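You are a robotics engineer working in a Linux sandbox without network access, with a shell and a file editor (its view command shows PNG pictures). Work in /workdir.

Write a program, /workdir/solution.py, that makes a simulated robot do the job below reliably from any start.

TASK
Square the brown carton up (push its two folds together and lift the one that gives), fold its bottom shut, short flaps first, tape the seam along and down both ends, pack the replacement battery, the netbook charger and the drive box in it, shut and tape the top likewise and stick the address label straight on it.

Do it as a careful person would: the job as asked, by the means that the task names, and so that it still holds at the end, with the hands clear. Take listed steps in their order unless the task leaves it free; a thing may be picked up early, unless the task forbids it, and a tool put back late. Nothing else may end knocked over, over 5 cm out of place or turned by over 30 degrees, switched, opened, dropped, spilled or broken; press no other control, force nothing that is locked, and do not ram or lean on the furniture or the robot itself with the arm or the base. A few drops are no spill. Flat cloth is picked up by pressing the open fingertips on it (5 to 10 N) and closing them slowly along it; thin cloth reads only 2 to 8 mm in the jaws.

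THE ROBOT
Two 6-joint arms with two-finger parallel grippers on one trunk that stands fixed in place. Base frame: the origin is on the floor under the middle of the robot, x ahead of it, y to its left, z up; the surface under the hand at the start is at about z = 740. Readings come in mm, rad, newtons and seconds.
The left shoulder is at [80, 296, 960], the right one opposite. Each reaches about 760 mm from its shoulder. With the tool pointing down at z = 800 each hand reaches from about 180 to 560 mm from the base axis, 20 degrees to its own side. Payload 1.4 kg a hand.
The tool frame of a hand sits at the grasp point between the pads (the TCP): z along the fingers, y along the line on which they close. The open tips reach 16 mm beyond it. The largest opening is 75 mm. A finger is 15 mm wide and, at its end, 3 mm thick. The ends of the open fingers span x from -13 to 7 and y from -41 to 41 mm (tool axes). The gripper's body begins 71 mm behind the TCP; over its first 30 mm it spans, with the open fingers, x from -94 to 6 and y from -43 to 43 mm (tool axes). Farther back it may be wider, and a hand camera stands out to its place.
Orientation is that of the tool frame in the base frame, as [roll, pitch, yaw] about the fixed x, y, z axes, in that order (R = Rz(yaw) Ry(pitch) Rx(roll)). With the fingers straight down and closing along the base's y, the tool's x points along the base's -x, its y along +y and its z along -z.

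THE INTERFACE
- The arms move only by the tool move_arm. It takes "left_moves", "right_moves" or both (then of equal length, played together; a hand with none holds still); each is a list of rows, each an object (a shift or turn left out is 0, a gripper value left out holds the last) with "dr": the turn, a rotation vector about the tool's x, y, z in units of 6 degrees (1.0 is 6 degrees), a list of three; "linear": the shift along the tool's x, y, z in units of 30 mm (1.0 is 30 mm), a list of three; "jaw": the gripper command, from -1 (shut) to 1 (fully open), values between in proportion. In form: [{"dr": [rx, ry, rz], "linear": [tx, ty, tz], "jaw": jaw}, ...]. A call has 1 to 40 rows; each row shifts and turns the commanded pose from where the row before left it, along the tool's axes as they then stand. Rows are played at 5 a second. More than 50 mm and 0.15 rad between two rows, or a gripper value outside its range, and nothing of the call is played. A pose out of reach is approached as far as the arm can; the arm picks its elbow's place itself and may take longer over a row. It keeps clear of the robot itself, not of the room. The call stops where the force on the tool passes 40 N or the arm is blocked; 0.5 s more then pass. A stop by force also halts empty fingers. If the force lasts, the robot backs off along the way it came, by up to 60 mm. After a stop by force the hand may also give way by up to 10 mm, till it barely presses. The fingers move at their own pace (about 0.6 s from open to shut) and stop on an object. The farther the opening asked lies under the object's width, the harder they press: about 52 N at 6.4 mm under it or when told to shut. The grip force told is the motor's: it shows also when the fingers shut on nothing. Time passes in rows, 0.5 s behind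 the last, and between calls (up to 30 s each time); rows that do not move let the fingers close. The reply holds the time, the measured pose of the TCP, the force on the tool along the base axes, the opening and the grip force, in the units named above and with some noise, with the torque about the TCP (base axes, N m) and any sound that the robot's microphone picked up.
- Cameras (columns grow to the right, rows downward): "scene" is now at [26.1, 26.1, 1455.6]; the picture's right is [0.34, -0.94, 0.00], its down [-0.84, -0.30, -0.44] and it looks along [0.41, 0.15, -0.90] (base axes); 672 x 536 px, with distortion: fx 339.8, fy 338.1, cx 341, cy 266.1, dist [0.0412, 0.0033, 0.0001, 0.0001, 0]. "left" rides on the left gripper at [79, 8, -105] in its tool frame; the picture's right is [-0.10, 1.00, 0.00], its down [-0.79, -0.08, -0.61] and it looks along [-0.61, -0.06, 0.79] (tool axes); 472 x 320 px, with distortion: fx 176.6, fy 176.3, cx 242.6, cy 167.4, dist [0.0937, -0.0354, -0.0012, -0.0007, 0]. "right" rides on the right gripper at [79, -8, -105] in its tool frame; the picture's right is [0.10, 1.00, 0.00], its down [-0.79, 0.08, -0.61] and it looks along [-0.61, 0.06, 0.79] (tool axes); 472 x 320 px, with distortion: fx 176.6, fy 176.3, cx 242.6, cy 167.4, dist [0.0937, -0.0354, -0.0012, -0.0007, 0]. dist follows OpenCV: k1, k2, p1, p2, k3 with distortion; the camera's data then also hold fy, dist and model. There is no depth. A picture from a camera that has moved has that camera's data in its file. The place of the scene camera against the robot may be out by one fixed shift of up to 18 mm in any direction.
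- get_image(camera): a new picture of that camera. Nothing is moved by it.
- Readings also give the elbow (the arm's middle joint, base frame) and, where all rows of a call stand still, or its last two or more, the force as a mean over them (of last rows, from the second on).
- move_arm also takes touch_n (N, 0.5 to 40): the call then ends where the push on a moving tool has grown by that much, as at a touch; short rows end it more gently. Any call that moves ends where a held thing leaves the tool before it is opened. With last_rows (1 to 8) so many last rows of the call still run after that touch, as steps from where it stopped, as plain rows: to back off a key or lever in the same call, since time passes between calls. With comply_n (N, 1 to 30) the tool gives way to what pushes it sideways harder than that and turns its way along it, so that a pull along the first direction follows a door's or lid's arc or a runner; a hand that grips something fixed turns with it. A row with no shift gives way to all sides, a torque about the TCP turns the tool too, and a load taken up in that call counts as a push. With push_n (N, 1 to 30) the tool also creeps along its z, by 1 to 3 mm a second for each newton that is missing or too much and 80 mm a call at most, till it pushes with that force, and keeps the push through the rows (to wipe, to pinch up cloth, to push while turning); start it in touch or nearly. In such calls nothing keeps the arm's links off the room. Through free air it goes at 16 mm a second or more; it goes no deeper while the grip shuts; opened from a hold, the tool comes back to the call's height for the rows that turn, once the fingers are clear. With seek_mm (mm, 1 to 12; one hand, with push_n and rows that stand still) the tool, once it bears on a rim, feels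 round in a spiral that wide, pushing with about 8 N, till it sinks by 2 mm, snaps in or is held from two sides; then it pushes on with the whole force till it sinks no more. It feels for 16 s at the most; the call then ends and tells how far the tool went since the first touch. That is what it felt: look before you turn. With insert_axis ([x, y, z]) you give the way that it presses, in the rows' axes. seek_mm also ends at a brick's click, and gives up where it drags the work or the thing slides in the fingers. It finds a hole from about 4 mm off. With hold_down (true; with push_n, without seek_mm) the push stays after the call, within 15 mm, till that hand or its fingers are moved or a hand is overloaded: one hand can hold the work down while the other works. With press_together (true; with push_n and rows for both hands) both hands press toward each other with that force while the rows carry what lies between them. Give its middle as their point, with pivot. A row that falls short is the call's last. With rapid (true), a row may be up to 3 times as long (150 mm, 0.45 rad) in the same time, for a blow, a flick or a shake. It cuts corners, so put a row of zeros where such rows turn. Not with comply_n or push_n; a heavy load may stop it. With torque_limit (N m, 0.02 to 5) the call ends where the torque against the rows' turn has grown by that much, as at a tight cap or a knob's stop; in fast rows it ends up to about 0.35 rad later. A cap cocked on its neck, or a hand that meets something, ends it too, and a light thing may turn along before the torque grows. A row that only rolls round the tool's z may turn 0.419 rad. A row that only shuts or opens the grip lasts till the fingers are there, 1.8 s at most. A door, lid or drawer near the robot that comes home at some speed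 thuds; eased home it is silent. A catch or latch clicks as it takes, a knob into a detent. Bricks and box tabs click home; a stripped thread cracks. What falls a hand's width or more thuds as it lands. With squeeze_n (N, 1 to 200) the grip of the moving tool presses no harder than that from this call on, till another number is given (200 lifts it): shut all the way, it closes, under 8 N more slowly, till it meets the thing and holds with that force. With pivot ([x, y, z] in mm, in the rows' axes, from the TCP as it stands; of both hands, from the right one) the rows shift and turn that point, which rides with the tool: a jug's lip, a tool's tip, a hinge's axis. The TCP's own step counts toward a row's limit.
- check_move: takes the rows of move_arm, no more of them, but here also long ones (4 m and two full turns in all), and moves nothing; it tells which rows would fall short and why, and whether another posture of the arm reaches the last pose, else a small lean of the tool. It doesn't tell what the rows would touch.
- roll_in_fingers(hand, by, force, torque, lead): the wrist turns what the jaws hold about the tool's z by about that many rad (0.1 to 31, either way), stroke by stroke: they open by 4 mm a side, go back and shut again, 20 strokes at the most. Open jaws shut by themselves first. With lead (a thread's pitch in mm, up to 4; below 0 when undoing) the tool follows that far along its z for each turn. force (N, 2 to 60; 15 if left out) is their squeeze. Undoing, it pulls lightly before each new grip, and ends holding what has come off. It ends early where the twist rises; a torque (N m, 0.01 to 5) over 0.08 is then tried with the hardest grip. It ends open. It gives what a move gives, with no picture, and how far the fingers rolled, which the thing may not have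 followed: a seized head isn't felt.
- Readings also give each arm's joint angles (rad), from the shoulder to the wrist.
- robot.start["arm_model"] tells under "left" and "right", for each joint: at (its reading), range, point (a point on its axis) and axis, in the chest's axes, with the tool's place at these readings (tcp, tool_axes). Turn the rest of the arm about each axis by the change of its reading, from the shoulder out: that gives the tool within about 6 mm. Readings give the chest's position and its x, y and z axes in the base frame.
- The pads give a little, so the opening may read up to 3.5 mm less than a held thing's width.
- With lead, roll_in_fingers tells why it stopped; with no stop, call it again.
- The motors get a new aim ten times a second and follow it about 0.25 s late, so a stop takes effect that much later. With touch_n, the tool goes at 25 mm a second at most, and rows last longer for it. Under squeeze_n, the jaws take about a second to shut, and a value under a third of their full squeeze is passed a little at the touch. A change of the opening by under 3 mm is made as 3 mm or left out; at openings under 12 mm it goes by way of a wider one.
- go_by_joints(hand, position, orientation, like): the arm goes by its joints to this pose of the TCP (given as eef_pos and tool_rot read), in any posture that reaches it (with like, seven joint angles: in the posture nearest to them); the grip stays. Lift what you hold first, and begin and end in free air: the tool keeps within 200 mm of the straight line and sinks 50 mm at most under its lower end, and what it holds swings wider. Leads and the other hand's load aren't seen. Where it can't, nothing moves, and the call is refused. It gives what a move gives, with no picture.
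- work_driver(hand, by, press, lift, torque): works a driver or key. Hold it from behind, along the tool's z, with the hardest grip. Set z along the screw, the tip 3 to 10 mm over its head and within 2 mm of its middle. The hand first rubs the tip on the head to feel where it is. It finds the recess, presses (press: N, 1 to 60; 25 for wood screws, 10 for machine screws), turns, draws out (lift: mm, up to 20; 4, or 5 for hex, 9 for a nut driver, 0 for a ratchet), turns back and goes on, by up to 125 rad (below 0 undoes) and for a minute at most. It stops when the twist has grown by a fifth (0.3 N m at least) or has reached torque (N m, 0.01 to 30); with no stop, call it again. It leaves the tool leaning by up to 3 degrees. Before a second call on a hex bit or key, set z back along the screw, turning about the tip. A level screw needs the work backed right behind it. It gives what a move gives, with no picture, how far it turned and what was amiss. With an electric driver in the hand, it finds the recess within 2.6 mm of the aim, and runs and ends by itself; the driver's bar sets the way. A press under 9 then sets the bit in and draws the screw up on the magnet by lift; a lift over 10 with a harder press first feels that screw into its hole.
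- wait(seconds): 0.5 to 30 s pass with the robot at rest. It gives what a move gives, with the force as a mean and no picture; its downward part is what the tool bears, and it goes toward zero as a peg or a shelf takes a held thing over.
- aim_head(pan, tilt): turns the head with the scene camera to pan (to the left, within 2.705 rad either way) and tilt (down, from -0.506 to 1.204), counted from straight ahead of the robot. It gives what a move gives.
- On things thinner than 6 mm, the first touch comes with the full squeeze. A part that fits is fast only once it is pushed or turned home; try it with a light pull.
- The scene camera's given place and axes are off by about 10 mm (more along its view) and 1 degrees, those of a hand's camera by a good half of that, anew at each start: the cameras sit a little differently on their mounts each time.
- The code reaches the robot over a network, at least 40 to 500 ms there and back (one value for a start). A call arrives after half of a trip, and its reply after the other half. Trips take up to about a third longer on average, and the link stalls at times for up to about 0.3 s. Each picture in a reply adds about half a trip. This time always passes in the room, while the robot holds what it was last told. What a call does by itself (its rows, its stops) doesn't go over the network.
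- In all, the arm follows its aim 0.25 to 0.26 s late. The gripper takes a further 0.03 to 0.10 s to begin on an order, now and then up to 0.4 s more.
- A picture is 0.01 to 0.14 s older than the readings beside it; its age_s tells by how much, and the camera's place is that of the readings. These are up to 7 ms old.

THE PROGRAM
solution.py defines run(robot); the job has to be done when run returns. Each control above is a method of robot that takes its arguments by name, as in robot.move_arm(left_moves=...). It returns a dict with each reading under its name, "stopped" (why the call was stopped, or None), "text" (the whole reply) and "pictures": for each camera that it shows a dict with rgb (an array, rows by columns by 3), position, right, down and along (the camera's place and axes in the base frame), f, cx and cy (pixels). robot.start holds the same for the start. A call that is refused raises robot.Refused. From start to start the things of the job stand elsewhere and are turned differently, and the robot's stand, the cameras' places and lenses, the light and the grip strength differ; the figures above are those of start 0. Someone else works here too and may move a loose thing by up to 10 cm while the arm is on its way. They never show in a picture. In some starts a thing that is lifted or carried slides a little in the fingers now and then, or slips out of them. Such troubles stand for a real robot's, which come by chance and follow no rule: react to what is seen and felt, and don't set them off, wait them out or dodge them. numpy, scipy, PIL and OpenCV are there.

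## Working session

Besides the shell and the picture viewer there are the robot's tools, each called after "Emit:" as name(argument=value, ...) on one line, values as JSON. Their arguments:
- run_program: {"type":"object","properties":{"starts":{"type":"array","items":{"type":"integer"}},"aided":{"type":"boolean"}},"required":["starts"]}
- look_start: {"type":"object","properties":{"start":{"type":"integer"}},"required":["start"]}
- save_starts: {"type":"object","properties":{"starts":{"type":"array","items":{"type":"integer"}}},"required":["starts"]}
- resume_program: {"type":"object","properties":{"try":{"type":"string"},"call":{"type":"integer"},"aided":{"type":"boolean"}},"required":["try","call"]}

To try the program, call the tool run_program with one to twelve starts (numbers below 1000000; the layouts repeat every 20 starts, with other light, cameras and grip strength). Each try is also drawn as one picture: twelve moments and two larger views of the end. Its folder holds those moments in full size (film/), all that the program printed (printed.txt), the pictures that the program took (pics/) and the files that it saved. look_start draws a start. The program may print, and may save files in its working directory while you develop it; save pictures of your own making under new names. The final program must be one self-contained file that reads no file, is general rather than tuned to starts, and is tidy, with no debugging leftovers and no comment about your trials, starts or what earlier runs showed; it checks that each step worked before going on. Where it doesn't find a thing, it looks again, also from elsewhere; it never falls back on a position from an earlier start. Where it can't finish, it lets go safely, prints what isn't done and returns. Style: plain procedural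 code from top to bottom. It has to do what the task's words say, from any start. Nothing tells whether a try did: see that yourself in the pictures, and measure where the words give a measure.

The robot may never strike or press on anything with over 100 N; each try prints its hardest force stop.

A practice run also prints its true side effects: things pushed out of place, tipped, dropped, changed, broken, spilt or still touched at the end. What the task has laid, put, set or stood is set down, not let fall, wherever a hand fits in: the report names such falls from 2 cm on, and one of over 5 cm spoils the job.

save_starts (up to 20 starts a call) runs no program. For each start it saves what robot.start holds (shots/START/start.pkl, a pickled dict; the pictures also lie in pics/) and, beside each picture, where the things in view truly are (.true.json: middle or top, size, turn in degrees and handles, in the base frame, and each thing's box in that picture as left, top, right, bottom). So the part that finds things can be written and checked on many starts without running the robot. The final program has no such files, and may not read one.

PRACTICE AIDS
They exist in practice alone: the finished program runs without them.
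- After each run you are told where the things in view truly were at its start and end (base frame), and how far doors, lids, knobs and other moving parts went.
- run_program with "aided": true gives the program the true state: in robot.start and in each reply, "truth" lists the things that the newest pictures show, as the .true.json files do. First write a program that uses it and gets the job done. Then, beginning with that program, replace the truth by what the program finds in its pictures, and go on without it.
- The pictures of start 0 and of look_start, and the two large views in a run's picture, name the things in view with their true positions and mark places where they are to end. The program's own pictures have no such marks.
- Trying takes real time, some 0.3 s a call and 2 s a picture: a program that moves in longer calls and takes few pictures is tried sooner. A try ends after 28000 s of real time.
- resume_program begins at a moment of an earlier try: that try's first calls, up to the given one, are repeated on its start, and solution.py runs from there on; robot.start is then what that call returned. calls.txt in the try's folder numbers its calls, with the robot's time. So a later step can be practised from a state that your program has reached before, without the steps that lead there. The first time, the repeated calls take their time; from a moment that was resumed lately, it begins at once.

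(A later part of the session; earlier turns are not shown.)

```bash
cd /workdir && ls && cat parts.txt && wc -l src/*.py && cat exp/f10.py && cat src/label.py
```

```text
cal0.py
cal1.py
cal2.py
dev.py
dry.py
exp
last.sh
lay.py
layouts.py
mk.sh
montage.py
off.py
parts.txt
pics
rect.py
runs
scan1.py
scan10.py
scan11.py
scan2.py
scan3.py
scan4.py
scan5.py
scan6.py
scan7.py
scan8.py
scan9.py
shots
show.sh
solution.py
src
src_old
src_old2
start0
t1.py
t10.py
t11.py
t12.py
t13.py
t14.py
t15.py
t16.py
t17.py
t18.py
t19.py
t2.py
t20.py
t21.py
t22.py
t23.py
t24.py
t25.py
t3.py
t4.py
t5.py
t6.py
t7.py
t8.py
t9.py
tmp
vo.py
kin motion things room vision survey handle square fold tape tip pack label
    10 src/cam0.py
    58 src/debug.py
    89 src/edge0.py
   239 src/fold.py
   274 src/handle.py
   115 src/kin.py
   105 src/label.py
   222 src/motion.py
    81 src/motion0.py
   135 src/pack.py
   157 src/room.py
   235 src/square.py
   144 src/survey.py
   181 src/tape.py
   110 src/things.py
    96 src/tip.py
   222 src/vision.py
  2473 total
def run(robot):
    L,R,_=restore(robot,'074_start33/ck_q'); DBG.aid=True
    o,F=frame_of(things['carton'].state)
    for k in (1,-1):
        try: watch(L,o+F@vec(113*k,0,50),'end%d'%k,200,F@vec(-k,0.6,-.5))
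        except Trouble as e: print(e)
    park(L)
    arm,cs,p1,spot,p2,Q=label_plan(); take_label(arm,cs,p1); stick_label(arm,cs,spot,p2,Q); checkpoint('u')
    watch(L,vec(*things['carton'].state[:2],837),'top',260,-Z); lshow(); cshow()

# ---------------------------------------------------------------- the label
# It is pinched at the end that sticks out of the feeder, and laid along the seam. A label's frame has y toward its free end.

LABEL = part(np.zeros(3), (38, 57, 0.2), WHITE)
FREE = 98.0                                     # its length beyond the fingertips


def pinch_at(camera_side, pitch, y, z):
    return tip_pose(vec(0, y, z), pinching(camera_side, Z, pitch)[1])


def peeling_poses(camera_side, pitch):
    """The hand before the feeder, at the label and on its way off with it, in the feeder's frame."""
    return [pinch_at(camera_side, pitch, y - 67, z + 75) for y, z in ((-34, 5), (0, 2), (-4, 14), (-20, 35), (-50, 70), (-55, 135))]


def sticking_poses(camera_side, pitch):
    """The hand that brings the label's free end down on the carton and swings down about it, in the label's frame there."""
    return [pinch_at(camera_side, pitch, 57 - FREE * np.cos(a), 4 + FREE * np.sin(a) + up)
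            for a, up in zip(np.radians(np.r_[pitch + 12, np.linspace(pitch + 12, 0, 13)]), [40] + [0] * 13)]


def on_top(spot, pose):
    """A pose in the frame of a label that lies at a spot of the shut carton."""
    return placed(things["carton"].state, raised(placed(spot, pose), 97 - TABLE))


def presser(arm, spot, partner):
    """The ease and the orientation of a hand that presses the label on, with the fingertips side by side."""
    R = tools((0, 15, 30, 42), 30, 30)
    R = R[np.abs(R[:, 2, 1]) < 0.01]
    ease = np.min([ease_of(arm, on_top(spot, tip_pose(vec(0, y, z), R)), ("carton",), near, 30)
                   for y, z, near in ((15, 0, partner), (15, 45, partner), (-52, 0, NOBODY), (52, 0, NOBODY))], axis=0)
    k = np.argmax(np.minimum(ease, 15) + 8 * np.abs(R[:, 0, 1]) - tilt_of(R) / 15)
    return ease[k], R[k]


def label_plan():
    """The arm, the side of its camera and its pitch to take the label with, the spot for it, the pitch there and the other hand's orientation."""
    options = []
    for arm in bot.arms.values():
        for camera_side in (1, -1):
            taking = max((min(ease_of(arm, placed(things["feeder"].state, stacked(peeling_poses(camera_side, pitch))), ("feeder",), NOBODY, 30).min(), 18)
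                          - abs(pitch - 35) / 5, pitch) for pitch in range(25, 56, 5))
            for y, way, pitch in grid_of((-22, 22), (-90, 90), (35, 45)):
                spot = vec(0, y, way)
                poses = on_top(spot, stacked(sticking_poses(camera_side, pitch)))
                ease = ease_of(arm, poses, ("carton",), NOBODY, 10).min()
                if ease > 0:
                    pressing, R = presser(other(arm), spot, body(arm, joints_for(arm, *picked(poses, -1))[0], 10))
                    options.append((min(ease, taking[0], pressing) - pitch / 10, arm, camera_side, taking[1], spot, pitch, R))
    best = max(options, key=lambda option: option[0], default=(-99,))
    if best[0] < -10:
        raise Trouble("the label can't be brought to the carton")
    print('label',round(best[0]),best[1].side,*best[2:6],best[6][:,2],best[6][:,1])
    return best[1:]


def take_label(arm, camera_side, pitch):
    feeder = things["feeder"]
    park(other(arm))
    arm.jaw = 30
    reach(arm, placed(feeder.state, peeling_poses(camera_side, pitch)[0]))
    locate("feeder", arm.side); tshow('feeder')
    before, at, *away = [placed(feeder.state, pose) for pose in peeling_poses(camera_side, pitch)]
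    go(arm, *before, step=6)
    settle(arm)
    go(arm, *at, step=5)
    set_jaw(arm, 0, squeeze_n=40); brief(arm)
    follow((arm, sum((line(a, b, 6) for a, b in zip([at] + away, away)), [])), learn=False)
    arm.holds = np.array([(x, 0, z, 12) for x in (-30, 0, 30) for z in (30, 70, 105)], float)


def stick_label(arm, camera_side, spot, pitch, R):
    helper = other(arm)
    reach(arm, on_top(spot, sticking_poses(camera_side, pitch)[0]))
    still_there("carton")
    above, first, *arc = [on_top(spot, pose) for pose in sticking_poses(camera_side, pitch)]
    go(arm, *above, step=8)
    go(arm, *raised(first, 12), step=6)
    settle(arm); snap(arm.side,'s0'); lshow()
    follow((arm, line(arm.goal, first, 4) + arc[:6]), learn=False); snap(arm.side,'s1'); lshow()
    follow((arm, arc[6:]), learn=False); brief(arm); snap(arm.side,'s2'); lshow()
    arm.holds = ()

    def fingertips(y, z=0):
        return on_top(spot, tip_pose(vec(0, y, z + 7.5 * abs(R[2, 0])), R))

    helper.jaw = 30
    reach(helper, fingertips(15, 45)); snap(helper.side,'s3')
    go(helper, *fingertips(15, 2), step=6, learn=False)
    press(helper, [fingertips(15)] * 3, -Z * 8); brief(helper); snap(arm.side,'s4'); lshow(); checkpoint('s')
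    arm.jaw = 8
    follow((arm, [raised(arc[-1], z) for z in (1, 2, 3)]), learn=False); brief(arm); snap(arm.side,'s5')
    for y, z in ((-8, 5), (-16, 6), (-30, 10), (-50, 30)):
        go(arm, *on_top(spot, pinch_at(camera_side, pitch, 57 - FREE + y, 4 + z)), step=4, learn=False); brief(arm); snap(arm.side,'s6_%d'%-y); lshow()
    park(arm)
    for ends in ((15, -54), (0, 54)):
        if ends[0] == 0:
            go(helper, *fingertips(0, 20), step=8)
            go(helper, *fingertips(0, 2), step=6, learn=False)
        press(helper, [fingertips(ends[0])] * 2 + line(*map(fingertips, ends), 5), -Z * 6); brief(helper)
        let_off(helper, Z * 25); snap(helper.side,'s7_%d'%ends[0]); lshow()
    park(helper)
```

Emit:
resume_program(try="074_start33", call=970, aided=true)

```text
start 33: the program ran to its end; ended at 2294 s after 69 calls; force stops 0; side effects: none; picture: runs/075_start33/film.png
truly, at the start (base frame, mm): brown carton middle [249.0, 105.0, 742.0], turned -74.0 degrees; replacement battery middle [371.0, 323.0, 749.0], turned 168.0 degrees; brown carton inside top [211.0, 94.0, 813.0], turned -74.0 degrees; netbook charger middle [498.0, 48.0, 754.0], turned 109.0 degrees; drive box middle [516.0, 206.0, 751.0], turned 175.0 degrees; address label middle [506.0, -178.0, 815.0], turned -98.0 degrees; brown carton back wall middle [287.0, -30.0, 751.0], turned to 178.0 degrees (shut 90.0, open 0.0); brown carton back bottom flap middle [209.0, -52.0, 751.0], turned to 0.0 degrees (shut 90.0, open 0.0); brown carton back top flap middle [366.0, -8.0, 751.0], turned to 0.0 degrees (shut 90.0, open 0.0); brown carton left top flap middle [313.0, 165.0, 748.0], turned to 0.0 degrees (shut 90.0, open 0.0); brown carton front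 bottom flap middle [171.0, 83.0, 742.0], turned to 0.0 degrees (shut 90.0, open 0.0); brown carton left wall middle [238.0, 143.0, 748.0], turned to 2.0 degrees (shut 90.0, open 0.0); brown carton front top flap middle [328.0, 127.0, 742.0], turned to 0.0 degrees (shut 90.0, open 0.0); brown carton left bottom flap middle [164.0, 122.0, 748.0], turned to 0.0 degrees (shut 90.0, open 0.0); label feeder middle [531.0, -182.0, 777.0], turned -98.0 degrees; red tape gun middle [460.0, -357.0, 769.0], turned 2.0 degrees
truly, at the end (base frame, mm): brown carton middle [450.0, 88.0, 787.0], turned -13.0 degrees; address label middle [431.0, 46.0, 836.0], turned -104.0 degrees; brown carton left top flap middle [362.0, 34.0, 829.0], turned to 90.0 degrees (shut 90.0, open 0.0); brown carton back top flap middle [430.0, -18.0, 833.0], turned to 90.1 degrees (shut 90.0, open 0.0); brown carton front top flap middle [442.0, 53.0, 833.0], turned to 90.3 degrees (shut 90.0, open 0.0); brown carton right top flap middle [510.0, 0.0, 829.0], turned to 90.0 degrees (shut 90.0, open 0.0); brown carton left wall middle [327.0, 41.0, 787.0], turned to 88.7 degrees (shut 90.0, open 0.0); brown carton back wall middle [422.0, -53.0, 787.0], turned to 91.3 degrees (shut 90.0, open 0.0); brown carton right wall middle [545.0, -7.0, 787.0], turned to 88.7 degrees (shut 90.0, open 0.0); label feeder middle [523.0, -178.0, 777.0], turned -101.0 degrees; carton leaflet middle [699.0, 118.0, 873.0], turned -92.0 degrees; folded blue t-shirt middle [313.0, -680.0, 771.0], turned -89.0 degrees; folded grey t-shirt middle [305.0, -688.0, 750.0], turned -91.0 degrees; red tape gun middle [464.0, -359.0, 769.0], turned 2.0 degrees
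truly, parts that move: brown carton back wall turns from 90 (shut) to 0 (open) degrees: 178 at the start, 91.2 to 178 on the way, 91.3 at the end; brown carton back bottom flap turns from 90 (shut) to 0 (open) degrees: 0 at the start, 0 to 90 on the way, 90 at the end; brown carton back top flap turns from 90 (shut) to 0 (open) degrees: 0 at the start, 0 to 90.4 on the way, 90.1 at the end; brown carton left top flap turns from 90 (shut) to 0 (open) degrees: 0 at the start, 0 to 90.2 on the way, 90 at the end; brown carton front bottom flap turns from 90 (shut) to 0 (open) degrees: 0 at the start, 0 to 0 on the way, 0 at the end; brown carton left wall turns from 90 (shut) to 0 (open) degrees: 2 at the start, 2 to 88.8 on the way, 88.7 at the end; brown carton front top flap turns from 90 (shut) to 0 (open) degrees: 0 at the start, 0 to 90.4 on the way, 90.3 at the end; brown carton left bottom flap turns from 90 (shut) to 0 (open) degrees: 0 at the start, 0 to 89.7 on the way, 89.7 at the end
6.0, 33.0, 897.0], 'size': [76.0, 114.0, 0.0], 'yaw': -103.0, 'tilt': 46, 'foot_top_z': [857.0, 938.0]}
     label {'centre': [423.0, 40.0, 864.0], 'size': [76.0, 114.0, 0.0], 'yaw': -103.0, 'tilt': 30, 'foot_top_z': [835.0, 893.0]}
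    l p [376.6  48.  853.4] err [ 0.  -1.1  3.2] [-0.7 -0.5  0.3] felt [ 1.5 -0.  -1.3] F [0. 0. 5.] w 0.2
     label {'centre': [421.0, 40.0, 846.0], 'size': [76.0, 114.0, 0.0], 'yaw': -103.0, 'tilt': 2, 'foot_top_z': [835.0, 858.0]}
    r p [447.5  25.5 855.3] err [-0.4 -0.4  1.4] [-0.2 -0.1  0.1] felt [ 0.   0.4 -8.4] F [-0.  0.  8.] w 29.6
     label {'centre': [420.0, 42.0, 845.0], 'size': [76.0, 114.0, 0.0], 'yaw': -103.0, 'tilt': 0, 'foot_top_z': [835.0, 856.0]}
== checkpoint s call 1015
    l p [378.4  51.2 852.8] err [ 1.8  2.1 -0.3] [ 0.2 -0.6  0.9] felt [-1.5 -0.5  0.2] F [-1.  2. -4.] w 8.4
    l p [369.3  51.3 853.4] err [ 0.6  0.6 -1.8] [ 0.2 -0.1  0.6] felt [-0.9 -0.4  0.4] F [ 4. -4. -3.] w 8.6
     label {'centre': [419.0, 43.0, 842.0], 'size': [76.0, 114.0, 0.0], 'yaw': -103.0, 'tilt': 0, 'foot_top_z': [834.0, 849.0]}
    l p [361.1  54.1 853.6] err [ 0.3  1.9 -2.6] [0.3 0.2 0.5] felt [-1.1 -0.4  0.8] F [ 4. -4. -3.] w 8.6
     label {'centre': [418.0, 43.0, 839.0], 'size': [76.0, 114.0, 0.0], 'yaw': -103.0, 'tilt': 0, 'foot_top_z': [834.0, 844.0]}
    l p [345.8  57.6 856.4] err [-1.3  2.7 -3.7] [0.5 0.4 0.6] felt [ 0.  -0.6  0.5] F [ 3. -3. -4.] w 8.6
     label {'centre': [417.0, 43.0, 836.0], 'size': [76.0, 114.0, 0.0], 'yaw': -103.0, 'tilt': 0, 'foot_top_z': [834.0, 837.0]}
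    l p [325.7  61.5 876.1] err [-1.8  2.8 -4.1] [0.7 0.4 0.4] felt [ 0.3 -0.6  0.3] F [ 3. -3. -3.] w 8.6
     label {'centre': [417.0, 43.0, 836.0], 'size': [76.0, 114.0, 0.0], 'yaw': -103.0, 'tilt': 0, 'foot_top_z': [834.0, 837.0]}
    r p [411.6  34.7 858.4] err [31.5 -4.3  4.5] [-0.6 -6.9 -2. ] felt [-3.9  1.7 -5.9] F [6. 1. 5.] w 29.4
     label {'centre': [406.0, 47.0, 836.0], 'size': [76.0, 114.0, 0.0], 'yaw': -102.0, 'tilt': 0, 'foot_top_z': [834.0, 837.0]}
    r p [465.   24.8 856.2] err [-21.2   6.4   2.3] [0.3 4.5 0.9] felt [ 2.8 -0.6 -6.7] F [-14.  -3.   6.] w 29.4
     label {'centre': [431.0, 46.0, 836.0], 'size': [76.0, 114.0, 0.0], 'yaw': -104.0, 'tilt': 0, 'foot_top_z': [834.0, 837.0]}
== checkpoint u call 1036
     label {'centre': [431.0, 46.0, 836.0], 'size': [76.0, 114.0, 0.0], 'yaw': -104.0, 'tilt': 0, 'foot_top_z': [834.0, 837.0]}
#1039  c [436.  18. 787.] -13.0 n [  0   0 100] btf:90 ftf:90 ltf:90 lw:88 rtf:90
```

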